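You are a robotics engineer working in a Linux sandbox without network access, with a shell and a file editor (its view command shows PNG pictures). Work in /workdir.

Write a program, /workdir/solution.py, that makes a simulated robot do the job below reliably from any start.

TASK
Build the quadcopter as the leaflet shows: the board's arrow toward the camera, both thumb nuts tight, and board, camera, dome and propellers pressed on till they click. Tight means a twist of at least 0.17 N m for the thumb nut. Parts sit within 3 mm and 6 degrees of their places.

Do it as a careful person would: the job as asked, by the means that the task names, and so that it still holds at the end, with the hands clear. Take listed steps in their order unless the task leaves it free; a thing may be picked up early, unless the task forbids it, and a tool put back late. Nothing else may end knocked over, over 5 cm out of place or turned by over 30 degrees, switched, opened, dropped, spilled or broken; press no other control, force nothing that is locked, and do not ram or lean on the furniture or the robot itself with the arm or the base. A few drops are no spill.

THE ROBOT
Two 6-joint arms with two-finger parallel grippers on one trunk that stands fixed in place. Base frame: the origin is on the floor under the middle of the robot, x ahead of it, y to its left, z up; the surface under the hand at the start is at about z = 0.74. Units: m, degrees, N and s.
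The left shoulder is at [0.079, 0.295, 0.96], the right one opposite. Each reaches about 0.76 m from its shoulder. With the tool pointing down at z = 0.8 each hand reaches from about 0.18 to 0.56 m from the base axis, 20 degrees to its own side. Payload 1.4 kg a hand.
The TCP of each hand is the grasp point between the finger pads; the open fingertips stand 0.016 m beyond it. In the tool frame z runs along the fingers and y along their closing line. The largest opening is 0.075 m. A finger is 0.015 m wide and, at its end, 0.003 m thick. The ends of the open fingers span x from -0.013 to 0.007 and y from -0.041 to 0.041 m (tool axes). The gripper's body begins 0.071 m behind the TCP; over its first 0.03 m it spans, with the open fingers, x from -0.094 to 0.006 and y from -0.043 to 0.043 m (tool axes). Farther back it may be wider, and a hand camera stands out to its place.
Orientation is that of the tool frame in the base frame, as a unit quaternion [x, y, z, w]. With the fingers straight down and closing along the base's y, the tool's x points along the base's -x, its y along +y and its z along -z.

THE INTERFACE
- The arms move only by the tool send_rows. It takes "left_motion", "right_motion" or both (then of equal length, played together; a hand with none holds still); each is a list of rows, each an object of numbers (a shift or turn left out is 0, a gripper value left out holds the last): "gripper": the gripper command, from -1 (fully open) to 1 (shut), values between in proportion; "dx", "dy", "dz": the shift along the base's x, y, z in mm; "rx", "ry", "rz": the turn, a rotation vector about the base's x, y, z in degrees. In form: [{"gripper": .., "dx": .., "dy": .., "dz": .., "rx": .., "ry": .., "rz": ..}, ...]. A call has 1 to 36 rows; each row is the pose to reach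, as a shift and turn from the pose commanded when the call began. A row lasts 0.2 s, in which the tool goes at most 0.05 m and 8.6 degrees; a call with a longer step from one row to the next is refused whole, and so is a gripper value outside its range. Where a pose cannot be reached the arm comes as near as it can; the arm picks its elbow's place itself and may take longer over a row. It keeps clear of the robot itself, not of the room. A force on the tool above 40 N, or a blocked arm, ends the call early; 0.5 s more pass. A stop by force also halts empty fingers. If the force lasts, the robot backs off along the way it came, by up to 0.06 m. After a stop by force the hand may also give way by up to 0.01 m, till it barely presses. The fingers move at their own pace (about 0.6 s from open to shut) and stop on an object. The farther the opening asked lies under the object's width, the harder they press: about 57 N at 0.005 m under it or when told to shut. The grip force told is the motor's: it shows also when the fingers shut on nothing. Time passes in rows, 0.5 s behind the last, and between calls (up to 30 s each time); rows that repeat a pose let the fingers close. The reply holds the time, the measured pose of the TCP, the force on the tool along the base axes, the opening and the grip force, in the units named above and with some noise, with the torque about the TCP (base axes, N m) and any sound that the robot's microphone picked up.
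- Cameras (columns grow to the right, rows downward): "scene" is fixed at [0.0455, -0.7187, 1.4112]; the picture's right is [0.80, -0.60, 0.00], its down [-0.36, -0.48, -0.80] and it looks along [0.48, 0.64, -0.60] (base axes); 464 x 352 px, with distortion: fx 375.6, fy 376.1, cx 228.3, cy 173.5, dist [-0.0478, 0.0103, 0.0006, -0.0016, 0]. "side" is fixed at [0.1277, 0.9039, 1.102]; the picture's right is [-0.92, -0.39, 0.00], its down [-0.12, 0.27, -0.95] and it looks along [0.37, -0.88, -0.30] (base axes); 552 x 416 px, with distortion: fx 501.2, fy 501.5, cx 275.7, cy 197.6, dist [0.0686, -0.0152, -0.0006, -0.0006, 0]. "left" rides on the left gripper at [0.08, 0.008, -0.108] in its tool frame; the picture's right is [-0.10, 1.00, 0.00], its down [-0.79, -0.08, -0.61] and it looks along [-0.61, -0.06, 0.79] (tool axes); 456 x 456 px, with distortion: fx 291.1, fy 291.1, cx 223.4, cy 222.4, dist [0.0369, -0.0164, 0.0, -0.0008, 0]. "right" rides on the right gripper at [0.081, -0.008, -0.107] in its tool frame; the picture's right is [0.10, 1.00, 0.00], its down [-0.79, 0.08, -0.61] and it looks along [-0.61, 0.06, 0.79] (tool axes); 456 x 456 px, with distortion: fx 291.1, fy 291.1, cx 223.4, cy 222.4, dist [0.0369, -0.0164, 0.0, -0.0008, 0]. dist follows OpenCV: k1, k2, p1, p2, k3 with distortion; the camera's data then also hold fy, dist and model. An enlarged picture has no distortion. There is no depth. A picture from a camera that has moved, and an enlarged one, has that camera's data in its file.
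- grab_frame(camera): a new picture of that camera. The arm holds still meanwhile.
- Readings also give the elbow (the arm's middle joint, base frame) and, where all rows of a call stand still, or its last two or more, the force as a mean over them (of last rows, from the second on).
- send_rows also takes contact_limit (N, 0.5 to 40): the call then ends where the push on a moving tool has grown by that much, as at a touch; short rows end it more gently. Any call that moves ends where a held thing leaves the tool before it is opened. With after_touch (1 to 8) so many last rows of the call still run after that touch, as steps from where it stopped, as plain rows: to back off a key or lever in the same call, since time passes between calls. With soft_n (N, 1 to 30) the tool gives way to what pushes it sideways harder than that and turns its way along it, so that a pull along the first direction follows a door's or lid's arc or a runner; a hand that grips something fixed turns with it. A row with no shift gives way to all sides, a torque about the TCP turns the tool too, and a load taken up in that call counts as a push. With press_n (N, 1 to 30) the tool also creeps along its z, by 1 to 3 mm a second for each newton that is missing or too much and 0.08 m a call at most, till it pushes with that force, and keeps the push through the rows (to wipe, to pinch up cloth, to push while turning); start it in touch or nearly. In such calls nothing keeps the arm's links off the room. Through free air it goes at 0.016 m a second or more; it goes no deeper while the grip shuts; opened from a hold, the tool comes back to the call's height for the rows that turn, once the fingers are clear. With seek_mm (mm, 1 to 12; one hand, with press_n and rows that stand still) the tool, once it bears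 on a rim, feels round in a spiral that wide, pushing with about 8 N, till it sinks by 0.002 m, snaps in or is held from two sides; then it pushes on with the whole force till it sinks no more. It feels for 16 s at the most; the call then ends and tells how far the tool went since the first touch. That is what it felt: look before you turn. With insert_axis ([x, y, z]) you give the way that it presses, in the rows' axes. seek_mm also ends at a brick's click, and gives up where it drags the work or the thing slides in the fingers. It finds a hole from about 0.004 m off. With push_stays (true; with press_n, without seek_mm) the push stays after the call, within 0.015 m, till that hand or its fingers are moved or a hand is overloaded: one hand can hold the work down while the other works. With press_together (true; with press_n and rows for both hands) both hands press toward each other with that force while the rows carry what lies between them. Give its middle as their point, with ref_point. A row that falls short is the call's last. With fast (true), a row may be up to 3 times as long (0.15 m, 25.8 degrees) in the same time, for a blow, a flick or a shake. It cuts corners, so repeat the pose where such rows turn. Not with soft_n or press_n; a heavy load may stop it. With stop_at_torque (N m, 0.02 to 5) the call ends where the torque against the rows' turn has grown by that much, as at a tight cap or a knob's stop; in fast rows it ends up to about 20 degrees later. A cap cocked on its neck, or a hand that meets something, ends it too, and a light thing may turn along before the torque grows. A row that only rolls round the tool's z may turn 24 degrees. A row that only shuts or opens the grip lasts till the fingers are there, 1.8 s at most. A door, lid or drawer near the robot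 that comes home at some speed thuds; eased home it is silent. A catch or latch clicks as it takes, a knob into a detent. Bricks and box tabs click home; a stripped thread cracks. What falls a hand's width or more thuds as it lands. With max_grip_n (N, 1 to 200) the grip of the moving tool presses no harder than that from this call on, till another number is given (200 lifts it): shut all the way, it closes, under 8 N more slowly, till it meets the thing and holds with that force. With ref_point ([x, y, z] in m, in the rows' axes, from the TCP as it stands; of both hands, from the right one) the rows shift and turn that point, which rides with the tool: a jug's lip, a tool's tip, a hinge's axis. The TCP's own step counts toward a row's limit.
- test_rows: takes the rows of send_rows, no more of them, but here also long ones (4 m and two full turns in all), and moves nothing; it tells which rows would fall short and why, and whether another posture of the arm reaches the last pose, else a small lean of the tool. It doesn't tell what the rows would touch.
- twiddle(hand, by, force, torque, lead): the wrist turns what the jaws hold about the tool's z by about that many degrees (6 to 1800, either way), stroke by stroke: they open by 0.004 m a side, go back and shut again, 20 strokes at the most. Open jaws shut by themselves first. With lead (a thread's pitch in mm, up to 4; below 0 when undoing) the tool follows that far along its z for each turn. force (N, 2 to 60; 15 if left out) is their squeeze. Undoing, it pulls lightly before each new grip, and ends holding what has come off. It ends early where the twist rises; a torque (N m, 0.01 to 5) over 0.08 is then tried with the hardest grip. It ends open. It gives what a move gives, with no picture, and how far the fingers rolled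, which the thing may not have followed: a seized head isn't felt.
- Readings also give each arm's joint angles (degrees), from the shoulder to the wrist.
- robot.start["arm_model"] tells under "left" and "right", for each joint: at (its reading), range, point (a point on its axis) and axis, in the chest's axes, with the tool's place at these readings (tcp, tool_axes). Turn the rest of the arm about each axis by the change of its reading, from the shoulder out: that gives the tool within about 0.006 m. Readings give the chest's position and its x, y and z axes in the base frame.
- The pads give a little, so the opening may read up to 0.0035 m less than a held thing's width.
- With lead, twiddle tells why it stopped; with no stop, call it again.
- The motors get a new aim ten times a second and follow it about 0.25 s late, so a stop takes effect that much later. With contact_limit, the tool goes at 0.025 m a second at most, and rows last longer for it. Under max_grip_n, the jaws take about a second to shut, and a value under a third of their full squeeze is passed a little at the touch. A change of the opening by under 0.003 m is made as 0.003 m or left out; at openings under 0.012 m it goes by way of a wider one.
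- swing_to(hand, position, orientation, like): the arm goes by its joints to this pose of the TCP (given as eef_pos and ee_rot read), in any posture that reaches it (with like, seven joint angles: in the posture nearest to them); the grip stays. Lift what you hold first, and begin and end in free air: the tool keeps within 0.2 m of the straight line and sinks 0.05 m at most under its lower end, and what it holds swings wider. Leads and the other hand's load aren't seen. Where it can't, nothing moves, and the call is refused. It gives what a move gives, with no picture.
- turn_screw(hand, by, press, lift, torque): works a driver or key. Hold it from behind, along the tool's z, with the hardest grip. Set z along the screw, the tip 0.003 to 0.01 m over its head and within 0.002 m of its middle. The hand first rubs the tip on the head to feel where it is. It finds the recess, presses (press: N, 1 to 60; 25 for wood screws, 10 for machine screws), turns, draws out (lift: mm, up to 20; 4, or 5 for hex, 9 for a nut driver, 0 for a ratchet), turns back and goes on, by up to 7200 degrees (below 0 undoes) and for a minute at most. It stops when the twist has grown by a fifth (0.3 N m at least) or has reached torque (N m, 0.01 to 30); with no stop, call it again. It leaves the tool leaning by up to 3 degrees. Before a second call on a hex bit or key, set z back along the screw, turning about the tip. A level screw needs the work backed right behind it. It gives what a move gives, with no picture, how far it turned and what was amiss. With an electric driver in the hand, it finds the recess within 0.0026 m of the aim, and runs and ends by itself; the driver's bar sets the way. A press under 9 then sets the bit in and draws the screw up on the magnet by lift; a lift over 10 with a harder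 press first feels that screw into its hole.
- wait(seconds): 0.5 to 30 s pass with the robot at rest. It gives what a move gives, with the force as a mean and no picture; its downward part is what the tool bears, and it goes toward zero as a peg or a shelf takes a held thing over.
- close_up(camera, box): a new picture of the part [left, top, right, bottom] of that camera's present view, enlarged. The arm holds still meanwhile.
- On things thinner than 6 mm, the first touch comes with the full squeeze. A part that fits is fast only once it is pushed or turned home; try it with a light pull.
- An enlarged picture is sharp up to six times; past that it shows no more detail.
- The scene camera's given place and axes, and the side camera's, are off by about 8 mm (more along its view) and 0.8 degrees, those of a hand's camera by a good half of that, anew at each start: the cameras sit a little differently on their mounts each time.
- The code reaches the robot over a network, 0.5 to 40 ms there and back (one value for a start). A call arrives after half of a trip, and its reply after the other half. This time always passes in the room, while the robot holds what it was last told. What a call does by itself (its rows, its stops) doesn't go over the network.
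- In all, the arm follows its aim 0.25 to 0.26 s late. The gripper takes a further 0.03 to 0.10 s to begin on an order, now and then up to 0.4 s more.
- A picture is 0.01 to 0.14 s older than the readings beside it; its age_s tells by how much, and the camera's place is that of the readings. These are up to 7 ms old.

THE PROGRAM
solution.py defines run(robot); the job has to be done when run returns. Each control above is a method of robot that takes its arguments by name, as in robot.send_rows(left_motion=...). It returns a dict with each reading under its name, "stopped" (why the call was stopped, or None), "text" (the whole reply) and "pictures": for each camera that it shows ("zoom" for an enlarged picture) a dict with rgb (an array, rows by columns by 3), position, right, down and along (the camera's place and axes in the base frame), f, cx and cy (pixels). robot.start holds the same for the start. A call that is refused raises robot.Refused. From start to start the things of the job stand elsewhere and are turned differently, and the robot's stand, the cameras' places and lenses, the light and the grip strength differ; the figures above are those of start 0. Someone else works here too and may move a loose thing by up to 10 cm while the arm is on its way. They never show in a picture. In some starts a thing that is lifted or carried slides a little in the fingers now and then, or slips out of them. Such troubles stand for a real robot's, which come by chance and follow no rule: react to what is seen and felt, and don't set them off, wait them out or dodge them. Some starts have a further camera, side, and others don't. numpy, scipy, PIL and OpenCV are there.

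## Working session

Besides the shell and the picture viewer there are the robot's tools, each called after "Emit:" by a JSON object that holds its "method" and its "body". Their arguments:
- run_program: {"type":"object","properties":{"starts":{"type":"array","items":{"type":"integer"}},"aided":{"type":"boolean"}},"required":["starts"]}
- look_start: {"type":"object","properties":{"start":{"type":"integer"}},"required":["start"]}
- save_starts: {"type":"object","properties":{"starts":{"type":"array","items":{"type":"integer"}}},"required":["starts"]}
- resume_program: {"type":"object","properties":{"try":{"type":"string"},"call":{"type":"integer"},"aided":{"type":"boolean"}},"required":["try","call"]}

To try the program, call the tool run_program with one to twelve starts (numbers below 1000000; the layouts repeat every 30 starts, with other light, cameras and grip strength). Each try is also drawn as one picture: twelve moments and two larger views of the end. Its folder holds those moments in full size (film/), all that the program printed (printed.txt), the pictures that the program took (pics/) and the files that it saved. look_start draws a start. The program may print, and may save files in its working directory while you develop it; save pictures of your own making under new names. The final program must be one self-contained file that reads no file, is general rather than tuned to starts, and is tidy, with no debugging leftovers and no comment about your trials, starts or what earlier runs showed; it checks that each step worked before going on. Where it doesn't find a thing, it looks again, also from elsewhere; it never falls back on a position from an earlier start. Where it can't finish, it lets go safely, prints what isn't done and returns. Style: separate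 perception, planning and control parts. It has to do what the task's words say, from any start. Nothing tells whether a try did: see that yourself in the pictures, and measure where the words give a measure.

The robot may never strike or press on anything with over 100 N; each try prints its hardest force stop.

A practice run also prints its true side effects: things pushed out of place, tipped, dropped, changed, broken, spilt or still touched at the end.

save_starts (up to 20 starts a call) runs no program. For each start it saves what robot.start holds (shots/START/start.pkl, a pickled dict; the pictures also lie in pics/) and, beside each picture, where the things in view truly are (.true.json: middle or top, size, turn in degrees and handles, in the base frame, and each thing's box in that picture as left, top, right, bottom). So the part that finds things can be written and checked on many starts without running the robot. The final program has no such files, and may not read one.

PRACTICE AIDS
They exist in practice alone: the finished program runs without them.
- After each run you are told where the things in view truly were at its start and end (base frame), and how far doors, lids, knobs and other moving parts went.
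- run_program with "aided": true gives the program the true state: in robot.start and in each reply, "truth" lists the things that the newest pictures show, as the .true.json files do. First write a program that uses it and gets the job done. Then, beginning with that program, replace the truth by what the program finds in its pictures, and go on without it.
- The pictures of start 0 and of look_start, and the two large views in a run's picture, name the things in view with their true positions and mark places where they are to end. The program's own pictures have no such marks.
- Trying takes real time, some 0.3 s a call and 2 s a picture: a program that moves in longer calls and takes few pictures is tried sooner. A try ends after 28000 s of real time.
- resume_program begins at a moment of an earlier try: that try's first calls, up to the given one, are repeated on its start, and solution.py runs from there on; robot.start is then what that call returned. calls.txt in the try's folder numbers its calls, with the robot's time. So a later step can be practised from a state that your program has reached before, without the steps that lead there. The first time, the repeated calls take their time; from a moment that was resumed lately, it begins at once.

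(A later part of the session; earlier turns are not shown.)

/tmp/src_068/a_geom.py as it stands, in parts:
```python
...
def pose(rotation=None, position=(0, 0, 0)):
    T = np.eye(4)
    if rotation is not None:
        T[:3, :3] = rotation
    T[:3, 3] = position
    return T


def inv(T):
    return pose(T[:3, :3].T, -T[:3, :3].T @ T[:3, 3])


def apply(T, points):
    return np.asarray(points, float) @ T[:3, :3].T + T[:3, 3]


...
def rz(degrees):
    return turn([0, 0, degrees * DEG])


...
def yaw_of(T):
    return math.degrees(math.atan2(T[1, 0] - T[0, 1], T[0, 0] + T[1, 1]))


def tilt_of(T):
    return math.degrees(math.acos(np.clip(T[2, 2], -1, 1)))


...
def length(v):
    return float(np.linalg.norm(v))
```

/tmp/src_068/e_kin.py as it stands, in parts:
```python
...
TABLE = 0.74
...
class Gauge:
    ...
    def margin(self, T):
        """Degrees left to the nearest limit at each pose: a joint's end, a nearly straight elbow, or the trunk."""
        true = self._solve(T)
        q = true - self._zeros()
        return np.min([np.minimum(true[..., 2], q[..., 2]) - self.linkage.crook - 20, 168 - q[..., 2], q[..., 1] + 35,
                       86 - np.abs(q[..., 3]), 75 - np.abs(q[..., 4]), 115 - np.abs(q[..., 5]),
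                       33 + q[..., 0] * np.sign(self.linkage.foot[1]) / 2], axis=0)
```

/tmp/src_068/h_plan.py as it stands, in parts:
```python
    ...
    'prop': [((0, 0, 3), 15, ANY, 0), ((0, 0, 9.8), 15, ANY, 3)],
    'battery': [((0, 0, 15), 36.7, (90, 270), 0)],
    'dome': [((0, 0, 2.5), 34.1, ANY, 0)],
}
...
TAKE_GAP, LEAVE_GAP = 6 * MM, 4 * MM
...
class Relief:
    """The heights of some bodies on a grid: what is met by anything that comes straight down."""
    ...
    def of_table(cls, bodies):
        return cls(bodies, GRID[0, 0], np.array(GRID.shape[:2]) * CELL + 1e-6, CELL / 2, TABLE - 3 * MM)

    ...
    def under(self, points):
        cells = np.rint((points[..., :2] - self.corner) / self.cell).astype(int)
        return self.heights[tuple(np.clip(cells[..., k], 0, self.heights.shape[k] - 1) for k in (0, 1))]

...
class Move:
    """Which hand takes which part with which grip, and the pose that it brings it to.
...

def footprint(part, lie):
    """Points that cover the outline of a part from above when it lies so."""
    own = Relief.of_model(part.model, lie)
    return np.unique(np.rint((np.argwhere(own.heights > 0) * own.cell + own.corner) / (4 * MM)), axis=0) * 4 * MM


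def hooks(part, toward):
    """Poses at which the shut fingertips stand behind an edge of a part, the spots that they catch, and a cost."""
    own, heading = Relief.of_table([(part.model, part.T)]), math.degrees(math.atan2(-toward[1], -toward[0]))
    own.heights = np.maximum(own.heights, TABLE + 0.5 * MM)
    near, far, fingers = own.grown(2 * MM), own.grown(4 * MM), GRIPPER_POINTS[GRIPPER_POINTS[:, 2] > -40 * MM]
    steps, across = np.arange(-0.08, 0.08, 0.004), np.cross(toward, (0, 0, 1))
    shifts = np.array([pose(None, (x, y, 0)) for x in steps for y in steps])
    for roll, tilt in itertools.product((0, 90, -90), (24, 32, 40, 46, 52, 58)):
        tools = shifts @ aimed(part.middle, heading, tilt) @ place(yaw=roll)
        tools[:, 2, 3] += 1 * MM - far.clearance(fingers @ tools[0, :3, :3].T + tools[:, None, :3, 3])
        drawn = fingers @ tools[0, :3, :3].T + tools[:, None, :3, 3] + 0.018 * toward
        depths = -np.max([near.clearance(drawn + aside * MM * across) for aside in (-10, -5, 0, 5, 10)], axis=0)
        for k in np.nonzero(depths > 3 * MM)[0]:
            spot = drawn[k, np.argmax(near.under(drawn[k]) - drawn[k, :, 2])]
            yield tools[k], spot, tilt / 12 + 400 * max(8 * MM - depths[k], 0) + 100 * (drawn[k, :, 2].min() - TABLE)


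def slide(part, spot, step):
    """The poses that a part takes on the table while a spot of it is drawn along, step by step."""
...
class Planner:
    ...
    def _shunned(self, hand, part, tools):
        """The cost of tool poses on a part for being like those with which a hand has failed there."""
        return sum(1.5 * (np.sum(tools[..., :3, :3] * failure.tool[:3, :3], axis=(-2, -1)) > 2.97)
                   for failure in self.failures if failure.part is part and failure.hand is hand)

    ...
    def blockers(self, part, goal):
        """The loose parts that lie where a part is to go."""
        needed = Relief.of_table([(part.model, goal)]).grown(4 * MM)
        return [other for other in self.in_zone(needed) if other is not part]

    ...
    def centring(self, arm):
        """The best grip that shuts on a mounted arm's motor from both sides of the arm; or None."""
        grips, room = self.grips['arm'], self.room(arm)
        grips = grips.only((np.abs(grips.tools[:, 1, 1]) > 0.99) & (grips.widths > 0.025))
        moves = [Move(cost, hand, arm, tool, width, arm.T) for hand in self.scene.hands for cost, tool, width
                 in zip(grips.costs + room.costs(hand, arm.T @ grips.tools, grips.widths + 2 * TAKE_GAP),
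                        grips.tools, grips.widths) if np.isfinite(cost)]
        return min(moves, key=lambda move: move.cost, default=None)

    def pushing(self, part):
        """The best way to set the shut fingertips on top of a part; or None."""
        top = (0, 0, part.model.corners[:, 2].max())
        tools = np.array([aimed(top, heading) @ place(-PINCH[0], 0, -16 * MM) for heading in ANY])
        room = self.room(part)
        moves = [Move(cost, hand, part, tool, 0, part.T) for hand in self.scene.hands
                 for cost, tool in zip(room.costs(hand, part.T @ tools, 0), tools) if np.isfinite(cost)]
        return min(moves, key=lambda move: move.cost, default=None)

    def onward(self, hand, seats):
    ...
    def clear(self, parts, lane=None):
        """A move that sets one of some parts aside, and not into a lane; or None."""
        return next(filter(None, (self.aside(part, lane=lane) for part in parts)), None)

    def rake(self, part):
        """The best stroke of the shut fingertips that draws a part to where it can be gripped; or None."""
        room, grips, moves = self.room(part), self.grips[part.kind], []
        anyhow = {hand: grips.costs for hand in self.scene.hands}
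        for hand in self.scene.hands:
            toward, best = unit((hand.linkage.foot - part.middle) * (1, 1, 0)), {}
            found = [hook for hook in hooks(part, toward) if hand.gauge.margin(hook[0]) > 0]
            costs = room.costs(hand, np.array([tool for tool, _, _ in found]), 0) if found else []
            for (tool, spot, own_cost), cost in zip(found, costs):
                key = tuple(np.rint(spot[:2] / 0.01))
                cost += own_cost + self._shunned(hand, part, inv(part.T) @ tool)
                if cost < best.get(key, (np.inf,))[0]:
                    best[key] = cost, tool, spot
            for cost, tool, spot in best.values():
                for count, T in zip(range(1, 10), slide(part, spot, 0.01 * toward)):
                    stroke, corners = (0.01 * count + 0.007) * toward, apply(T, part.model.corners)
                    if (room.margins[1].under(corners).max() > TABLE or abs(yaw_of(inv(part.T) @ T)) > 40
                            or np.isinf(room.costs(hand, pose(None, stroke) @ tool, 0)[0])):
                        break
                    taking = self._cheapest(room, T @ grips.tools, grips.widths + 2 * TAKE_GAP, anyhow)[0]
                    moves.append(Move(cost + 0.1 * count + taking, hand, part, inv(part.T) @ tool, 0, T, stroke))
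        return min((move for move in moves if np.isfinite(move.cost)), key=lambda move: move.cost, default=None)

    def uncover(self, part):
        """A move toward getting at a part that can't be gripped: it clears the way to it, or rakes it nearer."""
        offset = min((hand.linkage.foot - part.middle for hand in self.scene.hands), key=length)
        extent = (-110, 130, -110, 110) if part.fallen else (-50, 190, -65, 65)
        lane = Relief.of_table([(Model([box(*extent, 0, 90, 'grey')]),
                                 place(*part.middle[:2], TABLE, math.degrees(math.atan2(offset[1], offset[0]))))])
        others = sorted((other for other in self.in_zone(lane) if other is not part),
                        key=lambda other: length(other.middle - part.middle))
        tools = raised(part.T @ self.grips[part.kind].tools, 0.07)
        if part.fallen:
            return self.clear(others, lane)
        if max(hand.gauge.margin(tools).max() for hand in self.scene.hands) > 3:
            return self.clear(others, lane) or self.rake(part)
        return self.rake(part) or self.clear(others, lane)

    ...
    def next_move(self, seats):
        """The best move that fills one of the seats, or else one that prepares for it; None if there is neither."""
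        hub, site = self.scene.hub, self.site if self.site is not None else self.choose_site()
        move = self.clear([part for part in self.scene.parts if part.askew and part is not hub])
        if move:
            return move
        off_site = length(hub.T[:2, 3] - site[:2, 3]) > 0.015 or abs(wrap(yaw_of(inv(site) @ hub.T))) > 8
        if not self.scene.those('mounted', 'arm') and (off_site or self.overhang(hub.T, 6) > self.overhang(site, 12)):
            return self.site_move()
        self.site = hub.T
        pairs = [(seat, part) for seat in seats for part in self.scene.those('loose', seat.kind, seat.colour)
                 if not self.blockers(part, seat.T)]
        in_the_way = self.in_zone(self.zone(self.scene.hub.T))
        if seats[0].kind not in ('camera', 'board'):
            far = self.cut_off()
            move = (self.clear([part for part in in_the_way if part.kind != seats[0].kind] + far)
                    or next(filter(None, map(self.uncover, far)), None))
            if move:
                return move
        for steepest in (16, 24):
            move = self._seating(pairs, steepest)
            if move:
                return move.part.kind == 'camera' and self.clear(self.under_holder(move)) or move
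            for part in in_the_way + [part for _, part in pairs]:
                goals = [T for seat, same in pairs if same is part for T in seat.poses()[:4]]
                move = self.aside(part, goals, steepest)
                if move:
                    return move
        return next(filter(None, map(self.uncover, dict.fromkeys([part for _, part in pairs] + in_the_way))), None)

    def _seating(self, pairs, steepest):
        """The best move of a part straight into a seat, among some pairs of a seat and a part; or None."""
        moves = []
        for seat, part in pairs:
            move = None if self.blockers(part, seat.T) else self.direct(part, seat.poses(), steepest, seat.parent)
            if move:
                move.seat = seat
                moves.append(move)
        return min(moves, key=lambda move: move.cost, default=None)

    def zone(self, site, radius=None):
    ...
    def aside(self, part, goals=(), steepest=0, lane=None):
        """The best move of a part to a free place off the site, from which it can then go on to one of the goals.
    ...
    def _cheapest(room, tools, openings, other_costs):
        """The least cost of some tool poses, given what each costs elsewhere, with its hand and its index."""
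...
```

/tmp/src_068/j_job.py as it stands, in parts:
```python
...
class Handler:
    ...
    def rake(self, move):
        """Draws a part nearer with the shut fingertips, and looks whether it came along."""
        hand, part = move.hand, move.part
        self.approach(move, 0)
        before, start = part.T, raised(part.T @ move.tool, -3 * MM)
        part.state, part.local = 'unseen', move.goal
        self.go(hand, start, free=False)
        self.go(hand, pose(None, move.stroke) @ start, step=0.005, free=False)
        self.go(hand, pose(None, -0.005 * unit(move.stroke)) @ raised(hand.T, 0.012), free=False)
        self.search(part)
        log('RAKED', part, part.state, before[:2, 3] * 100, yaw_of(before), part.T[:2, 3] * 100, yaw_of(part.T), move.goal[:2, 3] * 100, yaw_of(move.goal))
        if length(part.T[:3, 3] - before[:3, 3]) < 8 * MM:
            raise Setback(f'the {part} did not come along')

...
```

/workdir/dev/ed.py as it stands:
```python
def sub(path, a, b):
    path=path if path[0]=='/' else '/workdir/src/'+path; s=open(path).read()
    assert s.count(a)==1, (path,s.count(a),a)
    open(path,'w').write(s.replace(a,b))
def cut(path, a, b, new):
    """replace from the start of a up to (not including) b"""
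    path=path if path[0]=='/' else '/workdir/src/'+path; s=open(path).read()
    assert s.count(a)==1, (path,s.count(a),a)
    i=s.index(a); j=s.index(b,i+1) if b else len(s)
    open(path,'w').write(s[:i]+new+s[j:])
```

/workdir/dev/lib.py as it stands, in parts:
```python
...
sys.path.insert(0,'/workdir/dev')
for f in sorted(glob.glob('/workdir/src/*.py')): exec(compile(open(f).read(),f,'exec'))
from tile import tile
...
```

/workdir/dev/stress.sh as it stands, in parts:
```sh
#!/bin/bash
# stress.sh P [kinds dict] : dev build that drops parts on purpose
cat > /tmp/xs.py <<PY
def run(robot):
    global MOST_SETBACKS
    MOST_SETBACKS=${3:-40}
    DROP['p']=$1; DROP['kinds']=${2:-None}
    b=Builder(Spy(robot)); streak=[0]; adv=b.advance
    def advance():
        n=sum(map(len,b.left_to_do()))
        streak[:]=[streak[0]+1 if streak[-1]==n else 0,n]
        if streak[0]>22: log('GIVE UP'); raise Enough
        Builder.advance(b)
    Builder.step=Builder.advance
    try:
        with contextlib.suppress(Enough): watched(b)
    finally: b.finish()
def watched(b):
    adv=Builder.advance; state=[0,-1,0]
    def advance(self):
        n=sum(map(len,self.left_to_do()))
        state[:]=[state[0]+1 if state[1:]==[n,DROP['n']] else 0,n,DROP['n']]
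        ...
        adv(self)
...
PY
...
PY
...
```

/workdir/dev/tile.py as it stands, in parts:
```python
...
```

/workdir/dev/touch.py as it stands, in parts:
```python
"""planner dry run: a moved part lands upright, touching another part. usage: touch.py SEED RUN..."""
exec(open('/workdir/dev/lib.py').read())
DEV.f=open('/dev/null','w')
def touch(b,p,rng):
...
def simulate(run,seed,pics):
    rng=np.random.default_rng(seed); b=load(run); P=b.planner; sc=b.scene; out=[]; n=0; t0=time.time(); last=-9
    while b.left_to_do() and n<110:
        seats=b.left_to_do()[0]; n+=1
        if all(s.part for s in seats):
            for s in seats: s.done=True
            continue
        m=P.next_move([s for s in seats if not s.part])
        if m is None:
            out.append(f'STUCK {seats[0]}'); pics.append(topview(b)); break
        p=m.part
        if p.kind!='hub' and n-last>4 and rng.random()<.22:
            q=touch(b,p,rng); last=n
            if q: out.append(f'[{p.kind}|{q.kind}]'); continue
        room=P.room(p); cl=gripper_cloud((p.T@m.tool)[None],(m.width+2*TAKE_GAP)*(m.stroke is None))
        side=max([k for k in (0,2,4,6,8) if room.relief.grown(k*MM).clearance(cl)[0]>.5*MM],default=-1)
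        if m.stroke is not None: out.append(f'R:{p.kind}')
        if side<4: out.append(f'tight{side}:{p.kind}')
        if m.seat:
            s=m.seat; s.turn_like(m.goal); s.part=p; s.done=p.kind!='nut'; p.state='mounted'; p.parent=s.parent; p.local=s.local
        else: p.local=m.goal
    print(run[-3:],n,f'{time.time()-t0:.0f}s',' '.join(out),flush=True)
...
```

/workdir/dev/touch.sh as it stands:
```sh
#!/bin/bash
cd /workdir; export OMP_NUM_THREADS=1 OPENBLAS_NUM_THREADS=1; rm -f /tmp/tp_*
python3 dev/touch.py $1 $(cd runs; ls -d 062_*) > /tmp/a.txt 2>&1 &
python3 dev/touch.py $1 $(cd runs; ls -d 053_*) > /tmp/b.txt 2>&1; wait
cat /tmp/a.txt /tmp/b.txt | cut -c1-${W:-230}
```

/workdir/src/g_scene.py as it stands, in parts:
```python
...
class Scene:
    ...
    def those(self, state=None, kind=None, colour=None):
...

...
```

View /workdir/v/a.png

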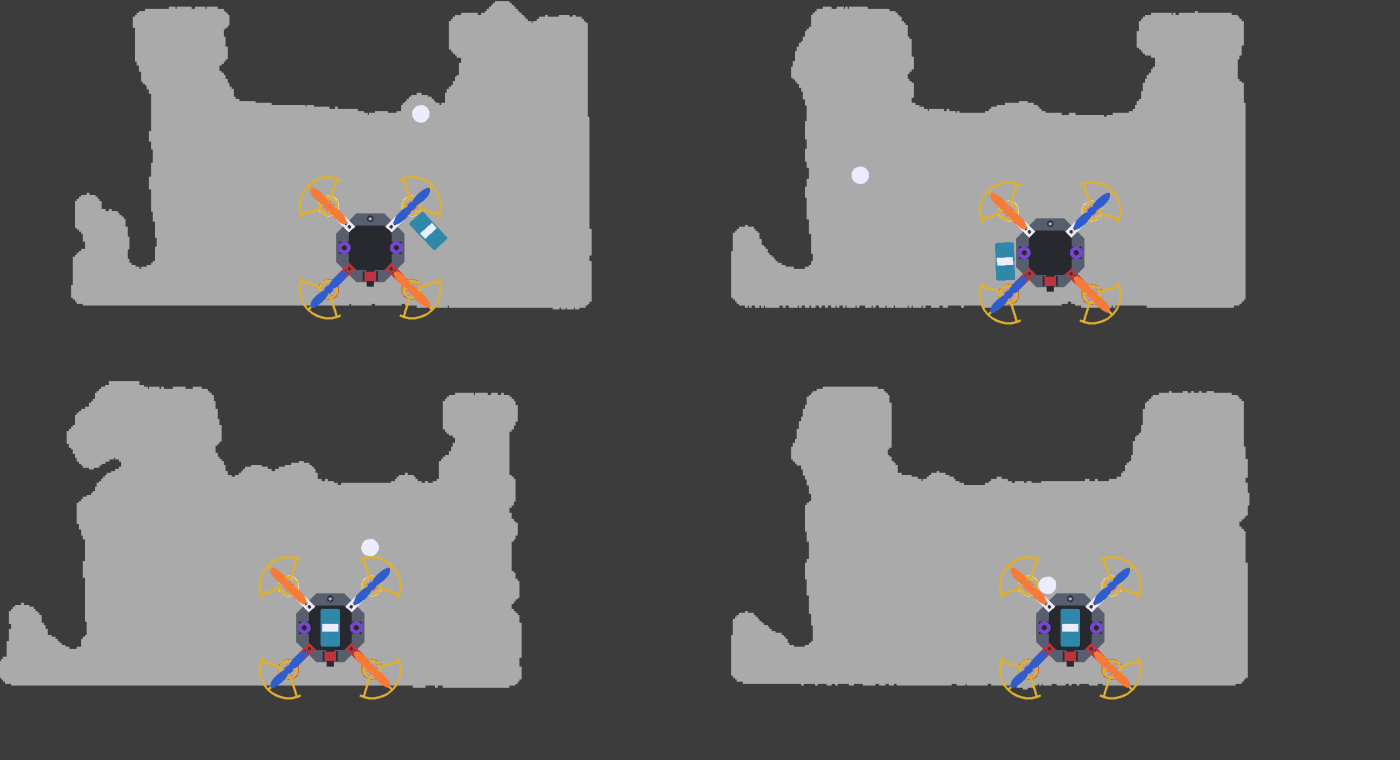

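```bash
cd /workdir; cat > /tmp/e4.py <<'EOF'
exec(open('/workdir/dev/ed.py').read())
h='h_plan.py'
sub(h,"""    'battery': [((0, 0, 15), 36.7, (90, 270), 0)],
""","""    'battery': [((0, 0, 15), 36.7, (90, 270), 0), *[((0, y, 22), 36.7, (90, 270), 3) for y in (-18, 0, 18)]],
""")
sub(h,'''def hooks(part, toward):
    """Poses at which the shut fingertips stand behind an edge of a part, the spots that they catch, and a cost."""
    own, heading = Relief.of_table([(part.model, part.T)]), math.degrees(math.atan2(-toward[1], -toward[0]))
''','''def hooks(part, heading, toward):
    """Poses at which the shut fingertips stand behind an edge of a part, the spots that they catch, and a cost."""
    own = Relief.of_table([(part.model, part.T)])
''')
sub(h,"(0, 90, -90), (24, 32, 40, 46, 52, 58))","(0, 90, -90), (0, 12, 24, 32, 40, 46, 52, 58))")
cut(h,"    def rake(self, part):","    def uncover(",'''    def rake(self, part, swings=(0,)):
        """The best stroke of the shut fingertips that brings a part to where it can be gripped; or None.

        It goes toward the arm's foot, or at one of some angles to that way.
        """
        room, grips, moves = self.room(part), self.grips[part.kind], []
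        anyhow = {hand: grips.costs for hand in self.scene.hands}
        for hand, swing in itertools.product(self.scene.hands, swings):
            heading = math.degrees(math.atan2(*(part.middle - hand.linkage.foot)[1::-1]))
            toward, best = -rz(heading + swing)[:, 0], {}
            found = [hook for hook in hooks(part, heading, toward) if hand.gauge.margin(hook[0]) > 0]
            costs = room.costs(hand, np.array([tool for tool, _, _ in found]), 0) if found else []
            for (tool, spot, own_cost), cost in zip(found, costs):
                key = tuple(np.rint(spot[:2] / 0.01))
                cost += own_cost + self._shunned(hand, part, inv(part.T) @ tool)
                if cost < best.get(key, (np.inf,))[0]:
                    best[key] = cost, tool, spot
            for cost, tool, spot in best.values():
                for count, T in zip(range(1, 10), slide(part, spot, 0.01 * toward)):
                    stroke, corners = (0.01 * count + 0.007) * toward, apply(T, part.model.corners)
                    if (room.relief.under(corners).max() > TABLE or abs(yaw_of(inv(part.T) @ T)) > 40
                            or swing and self.unknown.under(corners).max() > TABLE
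                            or np.isinf(room.costs(hand, pose(None, stroke) @ tool, 0)[0])):
                        break
                    later = (0.1 * count + 4 * (room.margins[1].under(corners).max() > TABLE)
                             + self._cheapest(room, T @ grips.tools, grips.widths + 2 * TAKE_GAP, anyhow)[0])
                    moves.append(Move(cost + later, hand, part, inv(part.T) @ tool, 0, T, stroke))
        return cheapest(moves)

''')
sub(h,'''        """A move toward getting at a part that can't be gripped: it clears the way to it, or rakes it nearer."""''',
'''        """A move toward getting at a part that can't be gripped: it clears the way to it, or rakes it free."""''')
sub(h,"""            return self.clear(others, lane) or self.rake(part)
""","""            return self.clear(others, lane) or self.rake(part, range(0, 360, 45))
""")
sub(h,"""        move = self.clear([part for part in self.scene.parts if part.askew and part is not hub])
        if move:
""","""        loose = [part for part in self.scene.those('loose') if part is not hub]
        move = (self.clear([part for part in loose if part.askew])
                or cheapest(self.aside(part) for part in loose if self.blockers(part, part.T)))
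        if move:
""")
sub(h,'''def footprint(part, lie):''','''def cheapest(moves):
    """The least costly of some moves, leaving out those that can't be made; or None."""
    return min((move for move in moves if move and np.isfinite(move.cost)), key=lambda move: move.cost, default=None)


def footprint(part, lie):''')
sub(h,"""        moves = [Move(cost, hand, arm, tool, width, arm.T) for hand in self.scene.hands for cost, tool, width
                 in zip(grips.costs + room.costs(hand, arm.T @ grips.tools, grips.widths + 2 * TAKE_GAP),
                        grips.tools, grips.widths) if np.isfinite(cost)]
        return min(moves, key=lambda move: move.cost, default=None)
""","""        return cheapest(Move(cost, hand, arm, tool, width, arm.T) for hand in self.scene.hands for cost, tool, width
                        in zip(grips.costs + room.costs(hand, arm.T @ grips.tools, grips.widths + 2 * TAKE_GAP),
                               grips.tools, grips.widths))
""")
sub(h,"""        moves = [Move(cost, hand, part, tool, 0, part.T) for hand in self.scene.hands
                 for cost, tool in zip(room.costs(hand, part.T @ tools, 0), tools) if np.isfinite(cost)]
        return min(moves, key=lambda move: move.cost, default=None)
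""","""        return cheapest(Move(cost, hand, part, tool, 0, part.T) for hand in self.scene.hands
                        for cost, tool in zip(room.costs(hand, part.T @ tools, 0), tools))
""")
sub(h,"""                moves.append(move)
        return min(moves, key=lambda move: move.cost, default=None)
""","""                moves.append(move)
        return cheapest(moves)
""")
sub('j_job.py','''"""Draws a part nearer with the shut fingertips, and looks whether it came along."""''','''"""Draws a part over the table with the shut fingertips, and looks whether it came along."""''')
EOF
python3 /tmp/e4.py; grep -n "def battery_solids" -A8 src/c_parts.py; time dev/touch.sh 1
```

```text
72:def battery_solids(colour):
73-    return [bevelled(18.35, 37, 0, 30, 2.2, colour, 'outline'), patch(rectangle(-15.6, 15.6, -7.1, 7.1), 30, 'white')]
74-
75-
76-def board_solids(colour):
77-    rail = Solid([[(x, y, z) for x, y in rectangle(12.4, 17.9 - d, d - 17.9, 17.9 - d)]
78-                  for d, z in ((0.7, 0), (0, 0.7), (0, 8.7))], 'black', 'outline')
79-    return [box(-18, 18, -18, 18, 8.7, 10.6, colour), box(-4.6, 4.6, -4.6, 4.6, 10.6, 12, 'black'),
80-            prism([(-7, -7), (0, -17), (7, -7)], 10.6, 12.3, 'yellow'), rail, rail.turned(180)]
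240 37 18s [prop|arm] [arm|guard] [nut|prop] [guard|prop] [guard|prop] [prop|arm]
241 35 14s [camera|nut] [nut|plate] [arm|guard] [guard|arm] [battery|guard]
242 38 22s [camera|prop] tight2:prop [board|arm] R:battery [arm|arm] [nut|prop] [guard|prop] [dome|guard]
243 35 16s [board|prop] [guard|guard] [guard|guard] [prop|arm]
244 31 9s [arm|battery] [guard|hub]
245 35 12s [arm|prop] [nut|prop] [guard|battery] [prop|dome] [dome|arm]
246 36 21s [arm|battery] [guard|guard] [arm|battery] [battery|plate]
248 37 22s [plate|arm] [battery|plate] [nut|battery] [guard|board]
249 35 16s [battery|arm] [nut|arm] [nut|battery] [guard|battery]
250 32 11s [board|prop] [arm|prop] [prop|guard]
251 34 13s [arm|prop] [nut|guard] [guard|arm] [dome|arm]
252 37 43s [plate|guard] [camera|guard] [nut|board] [guard|arm] [prop|guard] [dome|prop] STUCK white dome
229 17 34s [plate|arm] [nut|arm] STUCK purple nut
230 34 45s [board|prop] [plate|dome] R:battery [guard|nut] [guard|guard] tight2:guard [prop|plate] [dome|arm] STUCK white dome
231 36 13s [camera|prop] [board|dome] tight2:dome [nut|guard] [guard|prop] [prop|arm]
232 38 16s [nut|guard] [guard|battery] [guard|battery] [prop|guard]
234 37 19s [plate|arm] R:guard [guard|board] [prop|nut] [battery|prop]
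235 36 18s [plate|arm] [nut|arm] [nut|prop] [prop|guard]
236 37 46s [battery|prop] R:guard [arm|prop] [plate|arm] [guard|board] [prop|nut] tight2:prop [dome|arm] STUCK white dome
237 42 72s [guard|prop] [board|hub] R:board tight2:board [arm|guard] [nut|guard] [guard|camera] [prop|guard] [dome|guard] STUCK white dome
238 33 12s [battery|arm] [arm|guard] [nut|prop]
239 34 12s [plate|hub] [nut|hub] [guard|prop] [prop|guard]
247 38 25s [battery|nut] R:dome R:prop [arm|arm] [battery|guard]
256 39 17s [camera|arm] [arm|arm] [plate|arm] [guard|battery] [prop|arm]
real	5m30.644s
user	9m0.486s
sys	0m4.645s
```

```bash
cd /workdir; cat > dev/tp.py <<'EOF'
import cv2,glob,numpy as np
ims=[cv2.imread(f)[250:620,380:880] for f in sorted(glob.glob('/tmp/tp_*.png'))]
while len(ims)%3: ims.append(0*ims[0])
cv2.imwrite('/workdir/v/a.png',np.vstack([np.hstack(ims[k:k+3]) for k in range(0,len(ims),3)]))
EOF
python3 dev/tp.py
```

```text
(no output)
```

View /workdir/v/a.png

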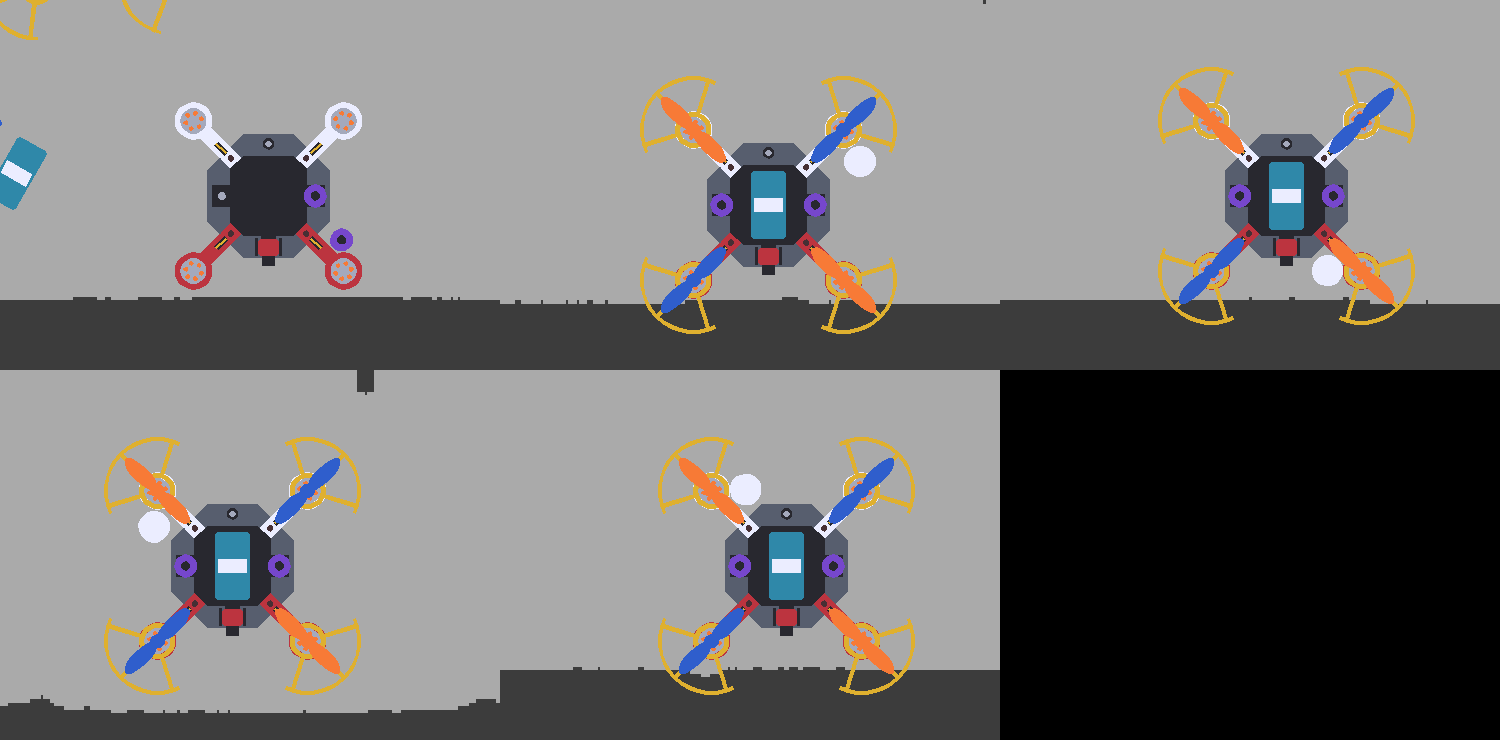

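```bash
cd /workdir; python3 - <<'EOF'
s=open('dev/touch.py').read()
s=s.replace("rng.random()<.22","rng.random()<float(os.environ.get('P',.22))").replace("out.append(f'R:{p.kind}')","out.append(f'R:{p.kind}/t{180-tilt_of(m.tool):.0f}/L{length(m.stroke)*1e3:.0f}/c{m.cost:.1f}')")
open('dev/touch.py','w').write(s)
EOF
head -8 dev/lib.py; export OMP_NUM_THREADS=1 OPENBLAS_NUM_THREADS=1 P=0; R="$(cd runs; ls -d 062_* 053_* 051_*)"
sed 's#/workdir/src/#/tmp/src_068/#' dev/lib.py > /tmp/lib_old.py; sed 's#/workdir/dev/lib.py#/tmp/lib_old.py#' dev/touch.py > /tmp/touch_old.py
(python3 /tmp/touch_old.py 1 $R > /tmp/a.txt 2>&1 &  python3 dev/touch.py 1 $R > /tmp/b.txt 2>&1; wait); paste -d'|' <(cut -c1-90 /tmp/a.txt) <(cut -c5-90 /tmp/b.txt)
```

```text
import sys,os,json,pickle,time,glob
sys.path.insert(0,'/workdir/dev')
for f in sorted(glob.glob('/workdir/src/*.py')): exec(compile(open(f).read(),f,'exec'))
from tile import tile
np.set_printoptions(linewidth=220,suppress=True,precision=2)
U=np.array([MM]*3+[DEG]*3)
def overlay(view,items,scale=2,flip=True):
    im=np.clip(view.rgb*np.array([190,185,170]),0,255).astype(np.uint8)[:,:,::-1]
202 32 11s |32 12s 
206 31 13s R:guard/t52/L97/c15.7|31 14s R:guard/t52/L97/c15.7
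207 31 11s |31 11s 
208 27 7s tight2:guard|27 7s tight2:guard
209 28 8s |28 8s 
210 29 10s |29 10s 
211 27 6s |27 7s 
212 29 12s R:battery/t40/L97/c9.8|29 13s R:battery/t40/L97/c9.8
213 29 10s |29 10s 
214 29 7s |29 8s 
215 26 6s |26 6s 
216 32 17s R:guard/t52/L57/c11.4|32 18s R:guard/t52/L57/c11.4
229 30 12s |30 12s 
230 27 11s R:battery/t32/L97/c9.0|27 13s R:battery/t32/L97/c9.0
231 28 8s |28 8s 
232 32 12s |32 13s 
234 30 14s R:guard/t52/L77/c9.8|29 14s R:guard/t52/L77/c9.8
235 31 13s |31 14s 
236 30 12s R:guard/t52/L97/c15.7|30 13s R:guard/t52/L97/c15.7
237 31 11s |31 12s 
238 28 9s |28 10s 
239 29 9s |29 10s 
247 33 22s R:battery/t40/L57/c10.8 R:dome/t58/L47/c19.6 R:prop/t52/L67/c18.3|33 26s R:battery/t40/L57/c10.8 R:dome/t58/L47/c19.6 R:prop/t52/L67/c18.3
256 30 10s |30 11s 
240 28 9s |28 9s 
241 28 8s |28 8s 
242 29 13s R:battery/t40/L97/c9.7|28 13s R:battery/t40/L97/c9.7
243 29 10s |29 10s 
244 29 7s |29 8s 
245 26 6s |26 6s 
246 32 17s R:guard/t52/L57/c10.5|32 19s R:guard/t52/L57/c10.5
248 33 17s R:battery/t32/L47/c7.3|33 18s R:battery/t32/L47/c7.3
249 30 12s |30 12s 
250 28 8s |28 9s 
251 28 9s |28 10s 
252 30 12s |30 12s 
```

```bash
cd /workdir; python3 - <<'EOF'
exec(open('/workdir/dev/ed.py').read())
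sub('h_plan.py',"*[((0, y, 22), 36.7, (90, 270), 3) for y in (-18, 0, 18)]],","((0, 0, 22), 36.7, (90, 270), 3)],")
EOF
python3 dev/final.py; dev/stress.sh 0.07 "{'hub':0.3}" 40
```

```text
2717 lines
unused ['run']
undefined []
```

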